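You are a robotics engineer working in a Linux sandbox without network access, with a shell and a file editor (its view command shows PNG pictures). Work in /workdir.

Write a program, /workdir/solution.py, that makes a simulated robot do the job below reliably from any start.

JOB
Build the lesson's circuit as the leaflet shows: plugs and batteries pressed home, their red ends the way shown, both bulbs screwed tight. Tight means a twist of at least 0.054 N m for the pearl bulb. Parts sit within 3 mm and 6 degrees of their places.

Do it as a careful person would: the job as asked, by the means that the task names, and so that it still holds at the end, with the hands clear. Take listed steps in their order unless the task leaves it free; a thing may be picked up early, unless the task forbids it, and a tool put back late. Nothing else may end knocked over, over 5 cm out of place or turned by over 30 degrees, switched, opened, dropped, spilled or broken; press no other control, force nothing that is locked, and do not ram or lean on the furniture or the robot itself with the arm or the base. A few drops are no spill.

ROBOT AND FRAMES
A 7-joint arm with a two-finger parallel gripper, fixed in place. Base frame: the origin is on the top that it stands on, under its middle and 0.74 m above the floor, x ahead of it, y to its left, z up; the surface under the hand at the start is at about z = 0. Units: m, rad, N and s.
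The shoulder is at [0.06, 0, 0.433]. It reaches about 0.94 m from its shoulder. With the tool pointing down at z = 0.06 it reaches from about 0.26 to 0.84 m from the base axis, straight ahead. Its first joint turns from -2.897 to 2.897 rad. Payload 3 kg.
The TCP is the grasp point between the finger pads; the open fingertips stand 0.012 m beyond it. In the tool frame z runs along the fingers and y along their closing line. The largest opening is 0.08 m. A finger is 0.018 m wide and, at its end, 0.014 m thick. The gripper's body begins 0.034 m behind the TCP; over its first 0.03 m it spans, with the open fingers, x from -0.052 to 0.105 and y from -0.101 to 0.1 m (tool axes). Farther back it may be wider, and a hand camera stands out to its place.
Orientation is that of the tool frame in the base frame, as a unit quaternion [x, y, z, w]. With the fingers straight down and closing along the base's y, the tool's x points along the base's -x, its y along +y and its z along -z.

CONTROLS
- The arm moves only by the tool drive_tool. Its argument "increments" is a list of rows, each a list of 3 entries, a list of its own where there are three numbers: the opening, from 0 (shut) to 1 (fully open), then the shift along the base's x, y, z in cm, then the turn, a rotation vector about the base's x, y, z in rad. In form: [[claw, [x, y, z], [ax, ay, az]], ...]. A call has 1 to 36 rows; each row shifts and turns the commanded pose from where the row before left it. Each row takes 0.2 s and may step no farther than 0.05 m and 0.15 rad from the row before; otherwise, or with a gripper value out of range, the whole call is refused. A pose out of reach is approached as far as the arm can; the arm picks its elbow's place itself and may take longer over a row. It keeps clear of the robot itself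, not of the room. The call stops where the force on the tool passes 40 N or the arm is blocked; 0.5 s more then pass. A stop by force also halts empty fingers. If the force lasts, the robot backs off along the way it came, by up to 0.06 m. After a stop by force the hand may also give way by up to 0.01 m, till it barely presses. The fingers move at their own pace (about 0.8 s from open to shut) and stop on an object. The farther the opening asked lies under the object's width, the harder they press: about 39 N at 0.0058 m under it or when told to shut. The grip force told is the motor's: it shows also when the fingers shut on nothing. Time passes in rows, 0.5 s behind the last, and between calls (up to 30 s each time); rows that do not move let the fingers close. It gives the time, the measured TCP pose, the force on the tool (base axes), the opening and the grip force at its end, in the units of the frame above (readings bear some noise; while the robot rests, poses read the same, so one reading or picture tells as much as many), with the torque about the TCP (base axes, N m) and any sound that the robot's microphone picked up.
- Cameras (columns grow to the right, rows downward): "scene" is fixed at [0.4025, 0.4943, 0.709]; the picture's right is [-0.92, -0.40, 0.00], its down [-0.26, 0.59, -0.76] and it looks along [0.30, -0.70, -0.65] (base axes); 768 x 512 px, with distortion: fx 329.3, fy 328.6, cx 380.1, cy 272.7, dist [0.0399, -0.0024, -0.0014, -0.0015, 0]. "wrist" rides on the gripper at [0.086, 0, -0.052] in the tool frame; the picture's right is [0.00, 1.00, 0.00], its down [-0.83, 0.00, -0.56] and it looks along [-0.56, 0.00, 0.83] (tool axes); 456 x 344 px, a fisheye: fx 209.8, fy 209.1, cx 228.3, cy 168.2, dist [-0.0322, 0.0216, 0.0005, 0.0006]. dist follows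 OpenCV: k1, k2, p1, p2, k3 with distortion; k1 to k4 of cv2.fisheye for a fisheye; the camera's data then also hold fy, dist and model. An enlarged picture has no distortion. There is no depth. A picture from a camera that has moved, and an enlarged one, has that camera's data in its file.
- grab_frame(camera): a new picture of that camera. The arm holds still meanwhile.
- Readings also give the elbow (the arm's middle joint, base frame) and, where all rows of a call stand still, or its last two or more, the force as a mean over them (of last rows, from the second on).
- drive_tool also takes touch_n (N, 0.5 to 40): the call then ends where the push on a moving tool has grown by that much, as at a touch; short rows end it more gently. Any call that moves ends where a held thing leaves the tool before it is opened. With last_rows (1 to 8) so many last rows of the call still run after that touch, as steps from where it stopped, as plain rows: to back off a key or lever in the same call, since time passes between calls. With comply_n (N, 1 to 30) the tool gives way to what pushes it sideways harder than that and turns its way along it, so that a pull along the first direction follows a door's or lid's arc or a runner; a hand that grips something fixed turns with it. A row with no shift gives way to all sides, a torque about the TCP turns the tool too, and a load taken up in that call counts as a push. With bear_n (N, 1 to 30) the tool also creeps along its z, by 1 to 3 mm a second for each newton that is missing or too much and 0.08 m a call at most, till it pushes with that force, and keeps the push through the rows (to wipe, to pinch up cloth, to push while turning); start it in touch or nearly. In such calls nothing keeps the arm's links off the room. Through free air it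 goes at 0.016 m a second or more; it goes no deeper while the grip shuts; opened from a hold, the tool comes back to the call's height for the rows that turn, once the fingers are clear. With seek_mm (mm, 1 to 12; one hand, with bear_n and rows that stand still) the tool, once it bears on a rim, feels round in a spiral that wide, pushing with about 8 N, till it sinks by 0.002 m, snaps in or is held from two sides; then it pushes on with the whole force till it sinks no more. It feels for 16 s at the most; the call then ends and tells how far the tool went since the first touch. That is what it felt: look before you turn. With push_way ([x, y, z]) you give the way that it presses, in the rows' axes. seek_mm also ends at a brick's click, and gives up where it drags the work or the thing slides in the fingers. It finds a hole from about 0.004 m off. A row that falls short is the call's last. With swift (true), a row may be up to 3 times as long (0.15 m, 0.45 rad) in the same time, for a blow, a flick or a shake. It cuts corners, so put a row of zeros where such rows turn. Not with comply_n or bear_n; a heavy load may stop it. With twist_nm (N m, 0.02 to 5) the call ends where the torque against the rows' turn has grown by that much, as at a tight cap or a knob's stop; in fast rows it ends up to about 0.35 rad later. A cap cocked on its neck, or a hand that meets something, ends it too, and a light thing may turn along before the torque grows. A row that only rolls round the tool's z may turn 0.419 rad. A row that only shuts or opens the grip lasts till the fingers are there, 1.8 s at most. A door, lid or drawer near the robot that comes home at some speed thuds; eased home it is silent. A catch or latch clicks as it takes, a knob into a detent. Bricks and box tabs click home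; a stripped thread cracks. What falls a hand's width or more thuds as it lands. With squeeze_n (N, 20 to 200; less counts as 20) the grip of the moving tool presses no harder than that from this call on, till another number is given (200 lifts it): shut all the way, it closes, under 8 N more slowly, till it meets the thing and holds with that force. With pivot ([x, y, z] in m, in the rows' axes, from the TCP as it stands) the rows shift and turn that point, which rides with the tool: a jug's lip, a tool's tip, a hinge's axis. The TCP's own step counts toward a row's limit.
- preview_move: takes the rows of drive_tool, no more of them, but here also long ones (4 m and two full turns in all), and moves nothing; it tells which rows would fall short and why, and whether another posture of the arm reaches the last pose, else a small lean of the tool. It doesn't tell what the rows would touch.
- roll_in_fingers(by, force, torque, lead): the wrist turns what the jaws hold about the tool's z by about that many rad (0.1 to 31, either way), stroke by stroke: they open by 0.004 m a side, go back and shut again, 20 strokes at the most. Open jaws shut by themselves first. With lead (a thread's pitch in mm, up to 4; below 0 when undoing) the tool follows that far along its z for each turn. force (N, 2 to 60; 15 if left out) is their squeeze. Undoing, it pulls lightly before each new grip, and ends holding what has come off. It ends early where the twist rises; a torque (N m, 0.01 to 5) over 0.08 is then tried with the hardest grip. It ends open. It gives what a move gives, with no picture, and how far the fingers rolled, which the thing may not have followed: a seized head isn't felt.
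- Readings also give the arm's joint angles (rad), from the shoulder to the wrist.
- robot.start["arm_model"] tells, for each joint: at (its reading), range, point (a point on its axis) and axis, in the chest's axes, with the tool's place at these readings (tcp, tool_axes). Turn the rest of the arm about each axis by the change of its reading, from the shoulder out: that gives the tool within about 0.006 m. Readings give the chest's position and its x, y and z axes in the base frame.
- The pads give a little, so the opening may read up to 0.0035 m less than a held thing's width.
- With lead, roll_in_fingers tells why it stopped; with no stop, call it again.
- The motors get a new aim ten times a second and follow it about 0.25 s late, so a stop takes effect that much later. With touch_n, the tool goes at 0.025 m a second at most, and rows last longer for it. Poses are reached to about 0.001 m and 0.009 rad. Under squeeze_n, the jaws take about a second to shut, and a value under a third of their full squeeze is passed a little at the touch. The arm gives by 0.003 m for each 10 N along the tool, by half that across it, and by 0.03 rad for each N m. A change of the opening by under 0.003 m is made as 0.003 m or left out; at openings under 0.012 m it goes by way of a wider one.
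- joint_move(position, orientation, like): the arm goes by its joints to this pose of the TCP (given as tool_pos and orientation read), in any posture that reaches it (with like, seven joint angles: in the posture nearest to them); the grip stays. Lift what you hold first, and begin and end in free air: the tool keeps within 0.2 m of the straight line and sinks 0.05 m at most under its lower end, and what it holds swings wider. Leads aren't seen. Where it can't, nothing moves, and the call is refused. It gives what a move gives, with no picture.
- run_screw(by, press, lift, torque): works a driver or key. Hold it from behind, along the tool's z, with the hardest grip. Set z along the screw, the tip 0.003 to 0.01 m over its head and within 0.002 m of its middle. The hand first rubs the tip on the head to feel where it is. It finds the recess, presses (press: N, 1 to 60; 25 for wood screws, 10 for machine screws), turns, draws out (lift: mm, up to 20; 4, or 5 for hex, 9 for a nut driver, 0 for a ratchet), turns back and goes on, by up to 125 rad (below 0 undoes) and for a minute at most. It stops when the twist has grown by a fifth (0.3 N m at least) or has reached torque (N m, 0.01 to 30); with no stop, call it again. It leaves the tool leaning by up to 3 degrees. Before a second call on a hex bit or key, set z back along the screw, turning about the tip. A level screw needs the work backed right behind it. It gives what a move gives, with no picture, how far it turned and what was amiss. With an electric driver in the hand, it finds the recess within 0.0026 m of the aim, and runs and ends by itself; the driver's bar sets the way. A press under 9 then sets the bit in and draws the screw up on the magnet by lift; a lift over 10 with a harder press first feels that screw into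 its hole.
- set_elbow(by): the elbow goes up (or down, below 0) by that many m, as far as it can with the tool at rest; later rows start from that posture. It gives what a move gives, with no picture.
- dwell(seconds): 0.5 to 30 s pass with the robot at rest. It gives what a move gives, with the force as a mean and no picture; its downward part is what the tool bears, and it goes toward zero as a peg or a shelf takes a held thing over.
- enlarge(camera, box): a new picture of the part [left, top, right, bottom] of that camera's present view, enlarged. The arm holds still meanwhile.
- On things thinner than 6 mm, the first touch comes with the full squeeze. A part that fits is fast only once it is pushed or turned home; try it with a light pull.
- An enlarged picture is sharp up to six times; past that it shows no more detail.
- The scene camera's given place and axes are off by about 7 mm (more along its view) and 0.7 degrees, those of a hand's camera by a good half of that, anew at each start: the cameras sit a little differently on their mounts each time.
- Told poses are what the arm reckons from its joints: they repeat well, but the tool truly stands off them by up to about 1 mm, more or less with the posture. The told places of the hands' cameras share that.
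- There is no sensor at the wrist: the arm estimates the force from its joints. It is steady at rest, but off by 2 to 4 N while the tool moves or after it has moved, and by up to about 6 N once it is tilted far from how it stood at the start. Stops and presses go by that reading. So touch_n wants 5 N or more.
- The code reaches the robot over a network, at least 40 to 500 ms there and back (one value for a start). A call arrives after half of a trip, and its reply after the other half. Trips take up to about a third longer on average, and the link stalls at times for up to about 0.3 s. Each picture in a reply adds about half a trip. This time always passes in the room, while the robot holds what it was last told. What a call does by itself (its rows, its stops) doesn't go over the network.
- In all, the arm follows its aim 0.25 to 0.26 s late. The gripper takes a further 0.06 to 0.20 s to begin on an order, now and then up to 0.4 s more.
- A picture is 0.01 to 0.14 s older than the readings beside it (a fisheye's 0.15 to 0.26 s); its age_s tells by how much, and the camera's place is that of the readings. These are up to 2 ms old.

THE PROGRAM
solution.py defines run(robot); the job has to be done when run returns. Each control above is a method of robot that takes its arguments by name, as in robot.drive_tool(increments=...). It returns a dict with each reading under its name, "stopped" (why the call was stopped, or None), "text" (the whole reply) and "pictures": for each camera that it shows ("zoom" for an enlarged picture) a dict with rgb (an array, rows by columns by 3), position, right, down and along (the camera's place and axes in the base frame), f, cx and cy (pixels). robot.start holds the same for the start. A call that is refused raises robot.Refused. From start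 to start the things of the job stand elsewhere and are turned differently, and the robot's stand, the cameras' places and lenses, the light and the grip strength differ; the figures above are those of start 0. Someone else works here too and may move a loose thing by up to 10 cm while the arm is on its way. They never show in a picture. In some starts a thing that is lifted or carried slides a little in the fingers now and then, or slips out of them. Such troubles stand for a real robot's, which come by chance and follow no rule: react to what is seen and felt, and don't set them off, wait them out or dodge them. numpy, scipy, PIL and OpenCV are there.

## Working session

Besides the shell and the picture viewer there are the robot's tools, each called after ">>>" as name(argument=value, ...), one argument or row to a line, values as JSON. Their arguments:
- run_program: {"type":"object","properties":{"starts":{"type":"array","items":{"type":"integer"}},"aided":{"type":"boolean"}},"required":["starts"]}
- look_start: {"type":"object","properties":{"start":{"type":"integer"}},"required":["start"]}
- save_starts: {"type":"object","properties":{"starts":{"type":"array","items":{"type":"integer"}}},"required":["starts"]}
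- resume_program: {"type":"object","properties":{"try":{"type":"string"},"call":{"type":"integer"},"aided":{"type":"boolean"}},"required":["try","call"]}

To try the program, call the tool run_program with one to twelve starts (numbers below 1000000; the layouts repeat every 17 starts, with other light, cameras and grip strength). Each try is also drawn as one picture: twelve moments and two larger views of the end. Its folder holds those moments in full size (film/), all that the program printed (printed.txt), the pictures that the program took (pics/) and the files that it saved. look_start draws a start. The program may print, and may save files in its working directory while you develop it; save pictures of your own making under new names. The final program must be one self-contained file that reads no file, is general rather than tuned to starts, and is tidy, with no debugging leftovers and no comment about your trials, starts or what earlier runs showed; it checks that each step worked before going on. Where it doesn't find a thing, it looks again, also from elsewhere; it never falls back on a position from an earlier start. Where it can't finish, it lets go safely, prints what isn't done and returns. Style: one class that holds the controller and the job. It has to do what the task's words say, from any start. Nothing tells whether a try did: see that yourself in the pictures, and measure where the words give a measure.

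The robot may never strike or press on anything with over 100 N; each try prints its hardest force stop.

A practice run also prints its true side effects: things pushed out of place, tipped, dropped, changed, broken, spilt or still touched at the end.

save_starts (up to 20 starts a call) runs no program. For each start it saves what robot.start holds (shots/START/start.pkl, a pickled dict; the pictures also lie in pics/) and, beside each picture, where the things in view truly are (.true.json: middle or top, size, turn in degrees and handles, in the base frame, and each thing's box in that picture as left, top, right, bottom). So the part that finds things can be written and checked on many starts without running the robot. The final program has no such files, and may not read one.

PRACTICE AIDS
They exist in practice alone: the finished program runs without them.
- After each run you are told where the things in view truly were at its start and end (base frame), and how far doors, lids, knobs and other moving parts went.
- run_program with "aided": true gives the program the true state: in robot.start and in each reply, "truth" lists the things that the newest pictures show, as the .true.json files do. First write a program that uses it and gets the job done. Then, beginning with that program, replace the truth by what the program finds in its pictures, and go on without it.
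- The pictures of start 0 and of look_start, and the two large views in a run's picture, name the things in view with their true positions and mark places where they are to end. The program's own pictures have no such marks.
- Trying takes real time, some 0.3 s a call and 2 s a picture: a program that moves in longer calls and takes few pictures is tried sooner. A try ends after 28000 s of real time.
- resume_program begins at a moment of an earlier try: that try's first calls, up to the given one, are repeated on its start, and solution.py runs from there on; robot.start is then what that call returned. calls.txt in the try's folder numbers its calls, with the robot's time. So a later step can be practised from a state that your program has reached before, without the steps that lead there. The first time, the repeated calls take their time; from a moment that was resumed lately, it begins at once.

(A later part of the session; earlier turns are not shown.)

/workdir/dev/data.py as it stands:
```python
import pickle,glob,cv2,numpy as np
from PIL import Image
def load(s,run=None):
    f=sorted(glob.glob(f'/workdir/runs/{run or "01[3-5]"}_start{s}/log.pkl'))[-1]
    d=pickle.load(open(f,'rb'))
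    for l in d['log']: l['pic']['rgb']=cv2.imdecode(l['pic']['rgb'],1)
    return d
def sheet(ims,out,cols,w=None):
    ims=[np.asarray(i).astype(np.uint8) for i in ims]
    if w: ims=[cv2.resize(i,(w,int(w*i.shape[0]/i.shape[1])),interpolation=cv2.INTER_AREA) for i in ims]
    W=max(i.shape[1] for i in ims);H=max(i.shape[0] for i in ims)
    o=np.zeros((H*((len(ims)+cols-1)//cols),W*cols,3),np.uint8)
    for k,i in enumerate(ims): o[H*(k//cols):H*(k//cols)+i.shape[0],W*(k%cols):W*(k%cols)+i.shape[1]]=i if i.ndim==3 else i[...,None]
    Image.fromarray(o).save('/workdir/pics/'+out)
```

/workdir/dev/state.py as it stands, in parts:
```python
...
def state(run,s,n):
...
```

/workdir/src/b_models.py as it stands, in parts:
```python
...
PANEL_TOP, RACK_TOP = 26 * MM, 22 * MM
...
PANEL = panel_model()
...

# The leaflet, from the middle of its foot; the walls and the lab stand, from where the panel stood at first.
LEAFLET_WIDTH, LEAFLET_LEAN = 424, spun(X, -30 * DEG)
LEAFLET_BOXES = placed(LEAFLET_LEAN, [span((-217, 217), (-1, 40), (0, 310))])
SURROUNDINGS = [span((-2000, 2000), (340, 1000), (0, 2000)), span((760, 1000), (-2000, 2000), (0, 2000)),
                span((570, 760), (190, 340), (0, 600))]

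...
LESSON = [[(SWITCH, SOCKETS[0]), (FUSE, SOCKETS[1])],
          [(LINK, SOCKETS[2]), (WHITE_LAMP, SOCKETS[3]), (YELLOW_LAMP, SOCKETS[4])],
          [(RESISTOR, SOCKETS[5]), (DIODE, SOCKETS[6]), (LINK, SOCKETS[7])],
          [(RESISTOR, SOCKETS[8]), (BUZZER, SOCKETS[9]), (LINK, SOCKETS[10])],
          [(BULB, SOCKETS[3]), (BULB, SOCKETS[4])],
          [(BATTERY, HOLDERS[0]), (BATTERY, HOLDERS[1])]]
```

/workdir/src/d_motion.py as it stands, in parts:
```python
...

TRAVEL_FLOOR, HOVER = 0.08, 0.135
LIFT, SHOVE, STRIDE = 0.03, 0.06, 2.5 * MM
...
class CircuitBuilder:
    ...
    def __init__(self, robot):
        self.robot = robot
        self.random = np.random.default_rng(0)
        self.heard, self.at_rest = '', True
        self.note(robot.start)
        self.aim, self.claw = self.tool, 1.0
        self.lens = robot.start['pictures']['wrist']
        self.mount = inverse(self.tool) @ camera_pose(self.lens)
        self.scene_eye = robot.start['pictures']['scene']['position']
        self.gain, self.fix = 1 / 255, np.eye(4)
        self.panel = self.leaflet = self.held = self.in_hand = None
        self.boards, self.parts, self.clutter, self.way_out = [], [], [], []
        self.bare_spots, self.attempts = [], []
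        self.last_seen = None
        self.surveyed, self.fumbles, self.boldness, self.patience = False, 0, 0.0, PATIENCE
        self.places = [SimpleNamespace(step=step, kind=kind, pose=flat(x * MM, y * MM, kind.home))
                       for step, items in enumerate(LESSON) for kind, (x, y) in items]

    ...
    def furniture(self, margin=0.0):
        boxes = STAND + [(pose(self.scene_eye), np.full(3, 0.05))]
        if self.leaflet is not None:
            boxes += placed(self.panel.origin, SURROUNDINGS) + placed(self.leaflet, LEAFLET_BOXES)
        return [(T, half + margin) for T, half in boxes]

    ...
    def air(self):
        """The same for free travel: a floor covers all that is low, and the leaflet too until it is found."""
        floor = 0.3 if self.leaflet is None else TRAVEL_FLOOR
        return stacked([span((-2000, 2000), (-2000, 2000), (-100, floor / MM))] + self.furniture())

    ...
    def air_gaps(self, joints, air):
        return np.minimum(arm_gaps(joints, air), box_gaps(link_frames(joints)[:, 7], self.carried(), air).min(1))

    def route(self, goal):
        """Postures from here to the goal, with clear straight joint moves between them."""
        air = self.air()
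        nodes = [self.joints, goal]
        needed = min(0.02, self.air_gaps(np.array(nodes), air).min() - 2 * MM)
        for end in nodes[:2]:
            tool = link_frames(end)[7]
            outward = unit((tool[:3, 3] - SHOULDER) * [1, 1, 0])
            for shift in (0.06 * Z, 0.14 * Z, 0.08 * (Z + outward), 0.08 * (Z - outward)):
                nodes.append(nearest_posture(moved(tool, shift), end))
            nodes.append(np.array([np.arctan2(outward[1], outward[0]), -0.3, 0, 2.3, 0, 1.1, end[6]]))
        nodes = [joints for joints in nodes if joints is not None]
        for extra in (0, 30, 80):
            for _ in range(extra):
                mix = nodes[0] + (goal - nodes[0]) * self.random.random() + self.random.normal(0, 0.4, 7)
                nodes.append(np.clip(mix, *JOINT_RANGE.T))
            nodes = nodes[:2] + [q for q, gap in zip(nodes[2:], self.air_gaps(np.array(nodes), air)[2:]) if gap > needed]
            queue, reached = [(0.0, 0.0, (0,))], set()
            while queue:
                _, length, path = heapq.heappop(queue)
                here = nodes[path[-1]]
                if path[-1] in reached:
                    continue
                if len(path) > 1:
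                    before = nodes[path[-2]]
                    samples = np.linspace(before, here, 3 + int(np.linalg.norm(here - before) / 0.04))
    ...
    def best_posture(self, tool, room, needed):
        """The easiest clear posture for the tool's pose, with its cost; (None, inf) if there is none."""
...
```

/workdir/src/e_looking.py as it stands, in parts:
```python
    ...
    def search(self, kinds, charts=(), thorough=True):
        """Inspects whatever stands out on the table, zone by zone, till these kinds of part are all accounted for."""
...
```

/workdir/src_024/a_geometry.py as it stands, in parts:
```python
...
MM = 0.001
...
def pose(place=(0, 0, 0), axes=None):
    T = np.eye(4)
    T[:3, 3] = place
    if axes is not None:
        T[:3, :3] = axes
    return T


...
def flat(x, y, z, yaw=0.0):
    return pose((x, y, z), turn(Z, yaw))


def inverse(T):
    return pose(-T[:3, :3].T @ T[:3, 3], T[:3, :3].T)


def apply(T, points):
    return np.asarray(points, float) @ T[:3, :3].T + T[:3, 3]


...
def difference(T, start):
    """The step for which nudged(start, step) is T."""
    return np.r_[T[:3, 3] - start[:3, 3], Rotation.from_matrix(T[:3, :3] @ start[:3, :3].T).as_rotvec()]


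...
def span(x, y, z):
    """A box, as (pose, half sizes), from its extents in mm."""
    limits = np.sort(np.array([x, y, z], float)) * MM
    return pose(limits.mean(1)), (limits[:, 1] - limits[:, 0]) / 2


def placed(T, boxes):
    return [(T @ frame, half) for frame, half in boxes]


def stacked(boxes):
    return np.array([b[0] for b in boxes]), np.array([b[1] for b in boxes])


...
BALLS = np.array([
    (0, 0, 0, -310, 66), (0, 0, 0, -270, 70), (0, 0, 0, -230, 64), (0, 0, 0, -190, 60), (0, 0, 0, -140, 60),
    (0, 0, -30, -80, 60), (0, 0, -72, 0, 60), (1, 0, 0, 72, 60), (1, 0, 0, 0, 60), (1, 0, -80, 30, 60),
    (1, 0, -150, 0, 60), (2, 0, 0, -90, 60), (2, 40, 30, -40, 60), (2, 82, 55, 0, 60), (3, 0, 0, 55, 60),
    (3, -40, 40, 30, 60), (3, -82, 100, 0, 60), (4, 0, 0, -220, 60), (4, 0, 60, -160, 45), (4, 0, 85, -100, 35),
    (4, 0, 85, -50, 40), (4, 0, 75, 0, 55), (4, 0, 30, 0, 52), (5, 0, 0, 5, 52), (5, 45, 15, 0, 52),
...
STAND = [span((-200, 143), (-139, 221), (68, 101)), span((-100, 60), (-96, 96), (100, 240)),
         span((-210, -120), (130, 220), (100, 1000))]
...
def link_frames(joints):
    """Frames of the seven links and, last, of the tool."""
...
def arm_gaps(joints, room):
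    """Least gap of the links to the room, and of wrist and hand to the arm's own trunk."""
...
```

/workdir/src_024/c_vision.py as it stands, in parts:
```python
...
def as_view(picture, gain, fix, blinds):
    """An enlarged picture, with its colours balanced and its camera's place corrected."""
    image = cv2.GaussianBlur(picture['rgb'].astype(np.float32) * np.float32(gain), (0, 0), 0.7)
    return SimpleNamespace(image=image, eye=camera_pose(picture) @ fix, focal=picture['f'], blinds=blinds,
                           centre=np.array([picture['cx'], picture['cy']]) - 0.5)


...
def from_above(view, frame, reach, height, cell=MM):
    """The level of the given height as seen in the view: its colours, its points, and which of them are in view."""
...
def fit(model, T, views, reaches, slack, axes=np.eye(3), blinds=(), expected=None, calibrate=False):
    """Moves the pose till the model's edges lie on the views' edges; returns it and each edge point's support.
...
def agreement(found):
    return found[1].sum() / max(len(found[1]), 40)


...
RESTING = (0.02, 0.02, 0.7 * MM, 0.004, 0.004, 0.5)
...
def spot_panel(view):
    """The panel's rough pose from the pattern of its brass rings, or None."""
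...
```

```bash
cd /workdir && for s in 19 24 29; do grep -B7 -A3 "passed its limit" runs/027_start$s/trace.txt | cut -c1-190; echo ----; done; for s in 19 22 23 26; do grep -B5 -A3 "Trying" runs/027_start$s/trace.txt | cut -c1-170; echo ----; done
```

```text
[625 1068s]    board agree 0.69 n 168 moved [-0.4  0.4  0.2  1.1 -0.3  0.5]
[627 1071s]       drive_tool z 51.2 F [ 2.1  1.3 -5.4] gap 54.0 stopped in row 4: the force on the tool changed by as much as was aske []   
[627 1071s]    lower left 1.1 F [ 2.1  1.3 -5.4]
[629 1074s] PRESS resistor
[629 1074s]    fastening ^0 arm 0.2
[635 1082s]    confirm agree 0.92 n 172 moved [-0.7  0.4 -0.4 -0.9  5.7  1. ]
[638 1086s]    lower left -0.1 F [ 1.5 -0.1 -2.3]
[645 1092s]       drive_tool z 58.7 F [ 2.  -0.6 -2.5] gap 23.5 stopped in row 1: the force on the tool passed its limit at 63 N (the  []  snap 
[646 1092s]    push True steps 7 peak 15 above home -0.6
[647 1094s] PICK buzzer w54 ^4 at [236.2   6.2  41.4] arm 2.6 
[652 1102s]    confirm agree 0.72 n 172 moved [ 0.1 -0.3 -0.  -0.1 -0.3  1.2]
----
[491 886s] PICK diode w54 ^0 at [286.3 440.6  41.2] arm 0.2 
[496 894s]    confirm agree 0.62 n 167 moved [ 0.   0.1 -0.1  0.6  1.6 -2. ]
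[499 899s]    lower left 1.0 F [-1.2 -1.4  0.4]
[503 904s]    held agree 0.61 gap 53.1 change [-0.3 -0.5 -0.1  1.7  0.1 -3.6]
[503 904s] PUT home v0 at [281.  206.6  46.5] arm 1.1
[508 911s]    held agree 0.71 gap 53.1 change [-0.1 -0.2 -0.2  1.6  2.   0.2]
[509 911s]    board agree 0.81 n 88 moved [-0.  -0.1 -0.2 -0.1 -0.  -0.2]
[512 916s]       drive_tool z 61.1 F [ 1.   0.  -0.9] gap 53.1 stopped in row 3: the force on the tool passed its limit at 50 N (the  []   
[512 916s]    lower left 8.0 F [ 1.   0.  -0.9]
[513 918s]       drive_tool z 61.9 F [ 0.7 -0.1 -1.3] gap 53.2 stopped in row 2: the force on the tool passed its limit at 58 N (the  [ 0.3 -1.1  0.8]   
[516 920s]    held agree 0.71 gap 53.1 change [ 0.1  0.3 -0.  -0.2  0.  -0.1]
[517 920s]    board agree 0.81 n 89 moved [ 0.  -0.  -0.3 -0.2 -0.2 -0.3]
[520 925s]       drive_tool z 56.6 F [-1.5 -3.3  1.6] gap 53.1 stopped in row 3: the force on the tool changed by as much as was aske []   
----
[977 1732s]    fastening ^0 arm 0.2
[981 1736s]    confirm agree 0.71 n 60 moved [ 0.1  0.4 -0.1  0.3 -0.3 -2.1]
[983 1740s]    lower left 0.3 F [-2.2 -1.   2.9]
[985 1805s]       roll_in_fingers z 68.7 F [-2.6 -0.9  0.2] gap 24.9 the twist at the wrist rose to the torque asked for []   15.167
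[986 1817s]       roll_in_fingers z 68.7 F [-2.9 -0.9  1.1] gap 24.9 the twist at the wrist rose to the torque asked for []   0.035
[987 1819s] PICK bulb w17 v18 at [ 307.8 -182.8   14.1] arm 1.0 
[993 1830s]    confirm agree 0.85 n 80 moved [ 0.  -0.5  0.   0.5 -0.3  7.1]
[995 1834s]       drive_tool z 14.7 F [-1.3  0.6  0. ] gap 23.7 stopped in row 5: the force on the tool passed its limit at 40 N (the  []   
[995 1834s]    lower left 0.6 F [-1.3  0.6  0. ]
[999 1840s]    held agree 0.61 gap 14.7 change [ 0.2  0.5  0.  -2.6  0.8  0.4]
[999 1840s] PUT entry ^59 at [323.6 158.8  79.2] arm 0.5
----
[803 1484s]    confirm agree 0.73 n 70 moved [  0.1   0.5   0.   -0.   -0.2 -43.1]
[805 1488s]    lower left 0.2 F [ 2.9 -2.3 -2.1]
[809 1492s]    held agree 0.57 gap 25.7 change [ 0.2  0.1 -0.3  2.3  0.1 -3.7]
[809 1492s] PUT patch ^0 at [281.5 502.6  37.2] arm 0.2
[811 1528s]       joint_move z 137.9 F [ 2.5 -1.  -3.2] gap 9.6 the held thing left the tool; the commanded pose is now the measured o []   
Trying again: the bulb slipped out of the fingers.
[814 1531s]    refind False agree 0.89
[817 1534s] chart [264.6  58.4]
[831 1556s] inspect [ 98.6 130.4] [('link', [426.9, 140.1, 26.2], [0.0, -0.65, -0.76], 1.4)] lead 1.15
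----
[189 453s]    confirm agree 0.72 n 154 moved [-0.   0.6 -0.1  1.3  1.4 -1.8]
[191 457s]    lower left 0.0 F [ 0.6  0.6 -1.2]
[195 463s]    held agree 0.00 gap 0.0 change [0. 0. 0. 0. 0. 0.]
[195 463s] PUT home ^0 at [ 443.  -167.2   49.1] arm 0.2
[196 466s]       joint_move z 134.8 F [-0.5  0.7 -1.2] gap 0.0 the held thing left the tool; the commanded pose is now the measured o []   
Trying again: the push switch slipped out of the fingers.
[199 469s]    refind False agree 0.70
[202 473s] chart [-255.9    3.9]
[209 485s] inspect [-515.9  -52.1] [] lead 1.53
--
[527 1084s]    confirm agree 0.77 n 195 moved [ 0.2 -0.1 -0.  -0.3 -0.6 -0.8]
[529 1090s]    lower left -0.1 F [-0.1  1.2 -0.1]
[533 1096s]    held agree 0.91 gap 53.4 change [ 0.   0.1 -0.3 -2.1  0.2 -3.8]
[533 1096s] PUT patch ^0 at [477.4 156.8  46.3] arm 0.1
[534 1104s]       joint_move z 130.1 F [-1.2 -0.3  0.8] gap 2.0 the held thing left the tool; the commanded pose is now the measured o []  thud 
Trying again: the resistor slipped out of the fingers.
[537 1107s] chart [-420.1  -98.2]
[543 1116s] inspect [-464.1  -10.2] [] lead 0.99
[550 1134s] inspect [-404.1  -18.2] [] lead 0.71
--
[649 1348s]       drive_tool z 47.3 F [-1.2  2.8 14.1] gap 53.1 None []  snap 
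[650 1349s]    push True steps 7 peak 18 above home 0.3
[652 1353s] PICK buzzer w20 ^0 at [ -74.3 -429.5   27.4] arm 0.3 
[657 1365s]    confirm agree 0.73 n 152 moved [ 0.2  0.   0.1  0.5 -2.   0.2]
[659 1370s]    lower left -0.4 F [-1.1  1.5 -0.1]
Trying again: the buzzer was not caught.
[665 1380s] chart [423.9 -87.7]
[672 1392s] inspect [ 475.9 -163.7] [('buzzer', [-152.2, -390.4, 10.8], [-0.0, 1.0, -0.0], 5.4)] lead 1.52
[672 1392s] PICK buzzer w54 v30 at [-148.3 -395.6   22. ] arm 0.9 
----
[487 787s]       drive_tool z 51.7 F [ 0.1 -0.7  2.4] gap 53.2 stopped in row 2: it sank and bears again, or is held from two sides;  [-0.1 -0.1 -5. ]   
[491 790s]       drive_tool z 47.3 F [ 1.  -1.2 16. ] gap 53.2 None []  snap 
[492 791s]    push True steps 4 peak 16 above home -0.6
[494 794s] PICK resistor w54 v5 at [441.3 690.   40.3] arm 0.5 
[500 802s]    confirm agree 0.20 n 174 moved [-1.3 -0.1 -0.   0.3 -0.4 16.3]
Trying again: the resistor is not where it was.
[503 805s] chart [-385.2  184.8]
[510 813s] inspect [-417.2  198.8] [('resistor', [452.1, 733.6, 10.4], [0.0, 1.0, 0.0], 5.3)] lead 1.44
[510 813s] PICK resistor w54 ^25 at [451.5 729.6  19. ] arm 1.9 
----
[673 1118s] inspect [344.6 -89.6] [('buzzer', [214.1, -89.0, 33.0], [0.0, 1.0, -0.0], 5.9)] lead 0.00
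[673 1118s] PICK buzzer w54 v45 at [220.5 -95.7  42.2] arm 0.6 
[681 1138s]    confirm agree 0.71 n 172 moved [-0.3  0.1 -0.   0.1  0.6 -1.1]
[683 1142s]       drive_tool z 47.2 F [ 3.3 -2.  -0.5] gap 60.9 stopped in row 5: the force on the tool changed by as much as was aske []   
[683 1142s]    lower left 5.0 F [ 3.3 -2.  -0.5]
Trying again: the buzzer did not let the fingers past.
[688 1149s]    refind False agree 0.93
[691 1152s] chart [342.6 -92.3]
[697 1160s] inspect [296.6 -70.3] [('buzzer', [231.7, -43.4, 33.0], [0.0, 1.0, -0.0], 5.4)] lead 1.47
----
```

```bash
cd /workdir && grep -h "held agree" runs/027_start*/trace.txt | awk '{print $5}' | sort -n | head -24 | tr '\n' ' '; echo; grep -h "confirm agree" runs/027_start*/trace.txt | awk '{print $5}' | sort -n | head -24 | tr '\n' ' '; echo; grep -h "board agree" runs/027_start*/trace.txt | awk '{print $5}' | sort -n | head -24 | tr '\n' ' '; echo; for s in 17 18 19 20 21 22 23 24 26 28 29; do echo -n "$s: "; grep "board agree" runs/027_start$s/trace.txt | sed 's/.*moved \[//; s/\]//' | awk '{printf "%.1f ", sqrt($1*$1+$2*$2)}'; echo -n " | inspects $(grep -c inspect runs/027_start$s/trace.txt) standing $(grep -c standing runs/027_start$s/trace.txt) none $(grep standing runs/027_start$s/trace.txt | grep -c None)"; echo; done
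```

```text
0.00 0.00 0.00 0.00 0.45 0.47 0.51 0.51 0.52 0.53 0.53 0.54 0.54 0.54 0.54 0.55 0.56 0.57 0.57 0.57 0.57 0.58 0.58 0.59 
0.20 0.32 0.49 0.50 0.52 0.54 0.55 0.55 0.55 0.56 0.56 0.56 0.57 0.57 0.57 0.57 0.58 0.59 0.59 0.60 0.60 0.60 0.60 0.61 
0.45 0.45 0.46 0.51 0.52 0.52 0.55 0.57 0.57 0.57 0.60 0.60 0.61 0.61 0.61 0.63 0.64 0.65 0.65 0.66 0.66 0.66 0.67 0.67 
17: 0.2 0.0 0.1 0.1 0.5 0.8 0.4 0.4 0.4 0.3 0.1 0.2 1.4 0.1 0.1  | inspects 25 standing 15 none 0
18: 0.4 0.0 0.1 0.3 0.1 0.2 0.4 0.1 0.2 0.5 0.3 0.2 0.2 0.2 0.3 0.3 0.2  | inspects 27 standing 15 none 0
19: 0.5 0.5 0.8 0.6 0.5 0.5 0.2 0.4 0.4 0.6 0.2 0.1 0.3 0.6 0.6 0.5  | inspects 36 standing 15 none 0
20: 0.5 0.4 0.7 0.4 0.1 0.2 0.1 0.2 0.3 0.2 0.3 0.1 0.2 0.4 0.1 0.6 0.2 0.4  | inspects 41 standing 16 none 0
21: 0.6 1.4 0.7 0.8 0.7 0.5 0.4 0.5 0.6 1.3 0.4 0.6 0.6 0.6 0.4 0.9 0.5  | inspects 489 standing 1 none 1
22: 0.8 0.4 0.3 0.6 1.1 1.0 1.4 0.9 0.8 0.2 1.0 0.5 0.8 0.1 1.1 1.0 1.3 1.0  | inspects 32 standing 16 none 0
23: 0.2 0.7 0.3 0.3 0.4 0.5 0.1 0.4 0.8 0.6 0.4 1.0 0.2 0.9 0.1 0.2 0.4 0.3 0.3  | inspects 25 standing 15 none 0
24: 0.3 0.5 0.2 0.2 0.3 0.4 0.2 0.1 0.0 0.8 0.3 0.1 0.1 0.2 0.1 0.4 1.2 0.3 0.1  | inspects 33 standing 15 none 0
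26: 0.2 0.2 0.4 0.3 0.2 0.2 0.1 0.1 0.6 0.2 0.2 0.5 0.2 0.4 0.4 0.2 0.3 0.3  | inspects 30 standing 15 none 0
28: 0.1 0.3 0.1 0.4 0.1 0.1 0.3 0.3 0.9 0.3 1.2 0.2 0.1 0.4 0.9 0.7 0.6 0.5  | inspects 32 standing 0 none 0
29: 0.4 0.2 0.6 0.5 0.4 0.5 0.3 0.5 0.1 0.6 0.2 0.6 0.6 0.6 0.2 0.3 0.4 0.4 0.3 0.3  | inspects 46 standing 16 none 0
```

```bash
cd /workdir/dev && cat lib.py | head -40; cat > p25.py <<'P'
from state import *
import glob,json
fs=sorted(glob.glob('/workdir/runs/027_start25/pics/*_zoom.png'),key=lambda f:int(f.split('/')[-1].split('_')[0]))
def pic(k):
    j=json.load(open(fs[k][:-3]+'json')); j['rgb']=cv2.imread(fs[k])[...,::-1].copy(); return j
v=as_view(pic(0),1/255,np.eye(4),[]); T=spot_panel(v)
gain=0.7/255/np.median(from_above(v,T,(0.14,0.06),PANEL_TOP)[0].reshape(-1,3),0)
views=[as_view(pic(k),gain,np.eye(4),[]) for k in range(2,8)]
told=views[0].eye
found=fit(PANEL.shape,T,views,(8,6,5,4,3,2,1,0.7,0.5),(1,1,0.2*MM,0.0003,0.0003,1),calibrate=True)
fix=inverse(told)@views[0].eye; P0=found[0]
view=lambda k: as_view(pic(k),gain,fix,[])
if __name__=='__main__':
    print(agreement(found),P0[:3,3],np.degrees(np.arctan2(P0[1,0],P0[0,0])))
    places=[SimpleNamespace(kind=kind,pose=flat(x*MM,y*MM,kind.home)) for items in LESSON for kind,(x,y) in items]
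    bl=[(T,np.maximum(h-1.5*MM,MM)) for p in places for T,h in placed(P0@p.pose,p.kind.boxes)]
    for vs in ([149],[150],[149,150]):
        f=fit(PANEL.shape,P0,[view(k) for k in vs],(12,8,5,3,2,1),RESTING,blinds=bl); print(vs,agreement(f),difference(f[0],P0)*1000)
    for ks,p in (((151,152),places[0]),((153,154),places[2]),((155,156),places[8]),((157,158),places[8])):
        f=fit(p.kind.shape,P0@p.pose,[view(k) for k in ks],(5,3,2,1.2,0.8,0.5),(2*MM,2*MM,4*MM,0.05,0.05,0.05)); print(ks,p.kind.name,agreement(f),difference(f[0],P0@p.pose)*1000)
P
OMP_NUM_THREADS=1 python p25.py
```

```text
from data import *
import time
exec(''.join(open('/workdir/src/'+f).read()+'\n' for f in ('a_geometry.py','b_models.py','c_vision.py')))
np.set_printoptions(precision=2,suppress=True,linewidth=170)
def V(l,gain=1/255,fix=np.eye(4)): return as_view(l['pic'],gain,fix,placed(l['tool'],HAND_BODY+fingers(l['gap'])))
def tags(d,t): return [l for l in d['log'] if l['tag']==t]
def draw(view,model,T,blinds=(),k=2,im=None):
    if im is None: im=cv2.resize(np.clip(view.image*255,0,255).astype(np.uint8),None,fx=k,fy=k,interpolation=cv2.INTER_CUBIC)
    p,n,_=outline(model,T,view.eye[:3,3],view.blinds+list(blinds))
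    for a,b in zip((project(view,p)+.5)*k-.5,(project(view,p+n*.0007)+.5)*k-.5):
        if np.abs(a).max()<5000: cv2.line(im,tuple((a*16).astype(int)),tuple((b*16).astype(int)),(0,255,255),1,cv2.LINE_AA,4)
    return im
CAL=pickle.load(open('/workdir/dev/cal.pkl','rb'))
def KIND(t): return [k for k in KINDS if k.name in t['name']][0]
def pairs(s):
    d=load(s);g,f=CAL[s][:2];L=tags(d,'part');out={}
    for l in L: out.setdefault(tuple(l['thing']['centre']),[]).append(l)
    return [(ls[0]['thing'],ls[0]['point'],[V(l,g,f) for l in ls]) for ls in out.values() if len(ls)==2]
0.9203157519625248 [0.43 0.   0.  ] -135.232122593387
[149] 0.9092638190915109 [-1.82  0.51  0.23 -0.13 -0.82 14.16]
[150] 0.8736972291607752 [-1.61  0.15  0.26 -0.5   0.15 14.94]
[149, 150] 0.8930823153315768 [-1.71  0.33  0.22 -0.45 -0.49 14.58]
(151, 152) push switch 0.8502532371105471 [-1.62  1.57 -0.63 -0.37 -1.33 14.02]
(153, 154) link 0.8372612166086429 [-1.73  0.95 -0.64 -2.29  4.37 14.98]
(155, 156) resistor 0.838623298334199 [-2.85  0.39  0.32  0.84  8.43 15.41]
(157, 158) resistor 0.8948770792047271 [-3.05  0.83  0.   34.72 40.38 14.71]
```

```bash
cd /workdir && cp -r src src_027 && python - <<'P'
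import re
def sub(f,old,new):
    p='src/'+f; s=open(p).read(); assert s.count(old)==1,(f,old,s.count(old)); open(p,'w').write(s.replace(old,new))
sub('d_motion.py',"        self.scene_eye = robot.start['pictures']['scene']['position']\n","")
sub('d_motion.py',"""        boxes = STAND + [(pose(self.scene_eye), np.full(3, 0.05))]
""","""        boxes = list(STAND)
""")
P
cd dev && cat > heights.py <<'P'
from state import *
import glob
rows=[]
for s in (17,18,19,20,22,23,24,26,28,29):
    L=pickle.load(open(f'/workdir/runs/027_start{s}/log.pkl','rb')); b=state(27,s,200)
    for l in L:
        if l['tool'][2,3]>0.3:
            q,_=b.best_posture(l['tool'],b.air(),0.01)
            if q is None: continue
            fr=link_frames(q)[BALLS[:,0]]; m=np.einsum('kij,kj->ki',fr[:,:3,:3],BALLS[:,1:4]*MM)+fr[:,:3,3]
            y=apply(inverse(b.panel.pose),m)[:,1]+BALLS[:,4]*MM; top=m[:,2]+BALLS[:,4]*MM
            rows.append([l['tool'][2,3]]+[top[y>t].max(initial=0) for t in (0,0.05,0.1,0.15,0.2)])
            if rows[-1][3]>0.76: print(s,l['n'],l['by'],np.round(rows[-1],2))
rows=np.array(rows);print(len(rows),np.percentile(rows,[50,90,100],axis=0))
P
OMP_NUM_THREADS=1 python heights.py | tail -32; cd ..; python - <<'P'
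import glob,re
for f in sorted(glob.glob('runs/02[457]_start*/trace.txt')):
    if '027_start21' in f: continue
    run=0;out=[]
    for l in open(f):
        if ' chart ' in l: run=0
        if ' inspect ' in l:
            m=re.search(r"\], ([\d.]+|inf)\)\]",l)
            if m and float(m.group(1))>2.5:
                if run>2: out.append(run)
                run=0
            else: run+=1
    print(f[5:16],out,end='; ')
P
```

```text
65 [[0.37 0.67 0.65 0.64 0.6  0.  ]
 [0.42 0.74 0.71 0.71 0.71 0.69]
 [0.42 0.79 0.72 0.71 0.71 0.71]]
024_start10 [5]; 024_start12 [4, 9]; 024_start13 []; 024_start14 []; 024_start15 [6, 3]; 024_start16 [3, 3, 4]; 024_start2/ [3, 3, 7]; 024_start6/ []; 024_start8/ []; 024_start9/ []; 025_start2/ [5]; 025_start27 [4, 5]; 025_start30 [7]; 027_start17 [4]; 027_start18 []; 027_start19 [4, 7]; 027_start20 [17]; 027_start22 [4]; 027_start23 []; 027_start24 [5, 4]; 027_start26 [5]; 027_start28 [9, 3]; 027_start29 [7, 15]; 
```

```bash
cd /workdir && python - <<'P'
def sub(f,old,new):
    p='src/'+f; s=open(p).read(); assert s.count(old)==1,(f,old,s.count(old)); open(p,'w').write(s.replace(old,new))
# shelf
sub('b_models.py',"the walls and the lab stand, from where the panel stood at first.","the walls, the lab stand and the shelf, from where the panel stood at first.")
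sub('b_models.py',"span((570, 760), (190, 340), (0, 600))]","span((570, 760), (190, 340), (0, 600)), span((-2000, 2000), (60, 340), (740, 2000))]")
sub('d_motion.py',"""        boxes = list(STAND)
        if self.leaflet is not None:
            boxes += placed(self.panel.origin, SURROUNDINGS) + placed(self.leaflet, LEAFLET_BOXES)
""","""        boxes = STAND + (placed(self.panel.origin, SURROUNDINGS) if self.panel else [])
        if self.leaflet is not None:
            boxes += placed(self.leaflet, LEAFLET_BOXES)
""")
P
cd dev && cat > routes.py <<'P'
from state import *
class NoRand:
    def random(s): raise KeyError
    def normal(s,*a): raise KeyError
n=f=0;multi=0;top=0
for run,s in [(27,x) for x in (17,18,19,20,22,23,24,26,28,29)]+[(24,x) for x in (10,13,14,15,16,8)]:
    L=pickle.load(open(f'/workdir/runs/{run:03d}_start{s}/log.pkl','rb')); b=state(run,s,200); b.random=NoRand(); b.gap=0.08
    prev=None
    for l in L[2:]:
        if l['tool'][2,3]<0.125: continue
        q,_=b.best_posture(l['tool'],b.air(),0.0)
        if q is None: continue
        if prev is not None:
            n+=1
            try: r=b.route(q); multi+=len(r)>1; top=max([top]+[link_frames(x)[7][2,3] for x in r])
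            except KeyError: f+=1; print(s,l['n'],l['by'],b.joints,q,b.air_gaps(np.array([b.joints,q]),b.air()))
        b.joints=prev=q
print(n,f,multi,top)
P
time OMP_NUM_THREADS=1 python routes.py | tail -22
```

```text
24 42 view_from [-0.71 -0.44 -0.12  2.66  0.18  1.21  0.53] [ 1.18  0.78 -0.01  1.65  0.01  0.75  1.51] [0.03 0.03]
26 75 view_from [ 1.06  1.03 -0.01  1.17 -0.1   1.01 -2.52] [-0.19  0.17 -0.11  2.75 -0.03  0.32 -2.77] [0.03 0.03]
26 126 view_from [-0.77  0.25 -0.2   2.74 -2.35 -0.22 -3.08] [ 0.76  0.87  0.37  1.6  -0.41  0.68 -3.19] [0.03 0.03]
28 240 view_from [-1.1   0.58  0.24  2.15  1.4   0.41  1.67] [ 0.77  0.51  0.05  2.24 -0.34  0.25 -1.07] [0.02 0.03]
28 379 confirm [ 0.99  0.71  0.01  1.86 -0.01  0.57  1.  ] [-0.95  0.43 -0.03  2.47  1.11  0.97  0.27] [0.03 0.03]
29 72 view_from [ 0.89  0.69  0.07  1.84 -0.26  0.6  -2.67] [-0.52  0.38 -0.64  2.61 -2.44 -0.37 -2.46] [0.03 0.03]
29 234 view_from [ 0.9   0.49 -0.01  2.12 -0.03  0.73 -2.1 ] [-1.12  0.1   0.05  2.89 -2.39 -0.16 -1.53] [0.03 0.03]
29 282 view_from [ 0.82  0.48  0.08  2.19 -0.09  0.52 -3.14] [-0.96  0.19 -0.27  2.82 -2.25 -0.15 -2.52] [0.03 0.03]
29 891 confirm [-0.86  0.22  0.64  2.89 -0.58  0.29 -2.72] [ 0.99  0.95 -0.04  1.35 -0.15  1.25 -0.35] [0.03 0.03]
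10 41 view_from [ 0.73 -0.22  0.16  2.53  0.47  0.74  1.62] [-0.64 -0.28 -0.21  2.51 -0.1   1.25  0.12] [0.03 0.03]
10 108 view_from [ 1.43  0.59  0.07  1.95 -0.1   0.82 -2.15] [-0.4   0.28 -0.69  2.67 -2.58 -0.39 -2.36] [0.03 0.03]
10 191 view_from [-0.86  0.25  0.49  2.63  0.39  0.34 -1.53] [0.9  0.53 0.07 2.14 0.07 0.51 0.33] [0.02 0.03]
10 229 view_from [-0.61  0.18  0.18  2.75  0.62  0.21 -0.45] [-0.65  0.18  0.31  2.68 -0.08  0.4  -3.03] [0.03 0.03]
10 477 confirm [-0.7   0.28  0.41  2.77  1.94 -0.09  0.89] [ 1.1   1.05 -1.18  2.91  1.4   0.95 -1.53] [0.03 0.03]
10 582 view_from [ 1.06  0.7  -0.04  1.86  0.02  0.67 -0.19] [-0.91  0.04 -0.12  2.86 -0.04  0.34 -1.74] [0.03 0.03]
10 617 confirm [-1.37  0.43  0.09  2.45  0.21  1.11  0.12] [ 1.02  0.45  0.04  2.37 -0.05  0.32  1.1 ] [0.03 0.03]
10 863 confirm [ 1.68  1.06 -1.13  2.82  1.11  1.53 -0.76] [-0.66  0.26 -0.36  2.87  1.    0.06  0.22] [0.02 0.03]
14 656 confirm [-0.09  1.03  0.09  1.26  0.43  1.47 -2.57] [-0.48  0.23 -0.19  2.87 -2.39 -0.06 -0.55] [0.02 0.03]
14 671 view_from [-0.47  0.1  -0.44  2.87 -2.54 -0.26 -0.6 ] [ 1.59  1.01 -1.43  2.88  1.34  1.17  0.27] [0.03 0.03]
14 690 confirm [-1.7   0.51  1.44  2.86 -0.87  0.85  1.26] [-0.47  0.21 -0.08  2.9  -2.52 -0.03 -1.48] [0.03 0.03]
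15 52 view_from [-1.49  0.36  0.09  2.42  0.04  0.39 -2.21] [ 0.14  0.75  0.06  1.69 -0.05  0.7  -0.45] [0.03 0.03]
2079 28 340 0.47132152227982876
real	0m38.846s
user	0m38.457s
sys	0m0.112s
```

```bash
cd /workdir && python - <<'P'
def sub(f,old,new):
    p='src/'+f; s=open(p).read(); assert s.count(old)==1,(f,old,s.count(old)); open(p,'w').write(s.replace(old,new))
sub('d_motion.py',"""            nodes.append(np.array([np.arctan2(outward[1], outward[0]), -0.3, 0, 2.3, 0, 1.1, end[6]]))
""","""            nodes += [np.array([np.arctan2(outward[1], outward[0]), -0.3, 0, bend, 0, 0.85, end[6]]) for bend in (2.55, 2.75)]
""")
sub('d_motion.py',"""            nodes = nodes[:2] + [q for q, gap in zip(nodes[2:], self.air_gaps(np.array(nodes), air)[2:]) if gap > needed]
""","""            tools = link_frames(nodes)[:, 7]
            fitting = (self.air_gaps(np.array(nodes), air) > needed) & (tools[:, 2, 3] < TRAVEL_CEILING) & (tools[:, 2, 2] < -0.3)
            nodes = nodes[:2] + list(itertools.compress(nodes[2:], fitting[2:]))
""")
sub('d_motion.py',"TRAVEL_FLOOR, HOVER = 0.08, 0.135","TRAVEL_FLOOR, HOVER, TRAVEL_CEILING = 0.08, 0.135, 0.42")
P
cd dev; python - <<'P'
from state import *
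for q in ([0,-0.3,0,2.3,0,1.1,0],[0,-0.3,0,2.55,0,0.85,0],[0,-0.3,0,2.75,0,0.85,0],[0,-0.3,0,2.75,0,0.65,0],[0,-0.1,0,2.6,0,0.6,0]):
    T=link_frames(q)[7]; print(q,T[:3,3],T[:3,2],arm_gaps(np.array([q]),stacked(STAND)))
P
time OMP_NUM_THREADS=1 python routes.py | tail -12
```

```text
[0, -0.3, 0, 2.3, 0, 1.1, 0] [ 0.53 -0.    0.47] [ 0.04 -0.   -1.  ] [0.11]
[0, -0.3, 0, 2.55, 0, 0.85, 0] [ 0.49 -0.    0.38] [ 0.04 -0.   -1.  ] [0.11]
[0, -0.3, 0, 2.75, 0, 0.85, 0] [ 0.41 -0.    0.3 ] [-0.16 -0.   -0.99] [0.11]
[0, -0.3, 0, 2.75, 0, 0.65, 0] [ 0.45 -0.    0.31] [ 0.04 -0.   -1.  ] [0.11]
[0, -0.1, 0, 2.6, 0, 0.6, 0] [ 0.5  -0.    0.29] [ 0.04 -0.   -1.  ] [0.14]
10 191 view_from [-0.86  0.25  0.49  2.63  0.39  0.34 -1.53] [0.9  0.53 0.07 2.14 0.07 0.51 0.33] [0.02 0.03]
10 229 view_from [-0.61  0.18  0.18  2.75  0.62  0.21 -0.45] [-0.65  0.18  0.31  2.68 -0.08  0.4  -3.03] [0.03 0.03]
10 477 confirm [-0.7   0.28  0.41  2.77  1.94 -0.09  0.89] [ 1.1   1.05 -1.18  2.91  1.4   0.95 -1.53] [0.03 0.03]
10 863 confirm [ 1.68  1.06 -1.13  2.82  1.11  1.53 -0.76] [-0.66  0.26 -0.36  2.87  1.    0.06  0.22] [0.02 0.03]
2079 4 364 0.3827000000000002
real	0m41.863s
user	0m41.601s
sys	0m0.087s
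```

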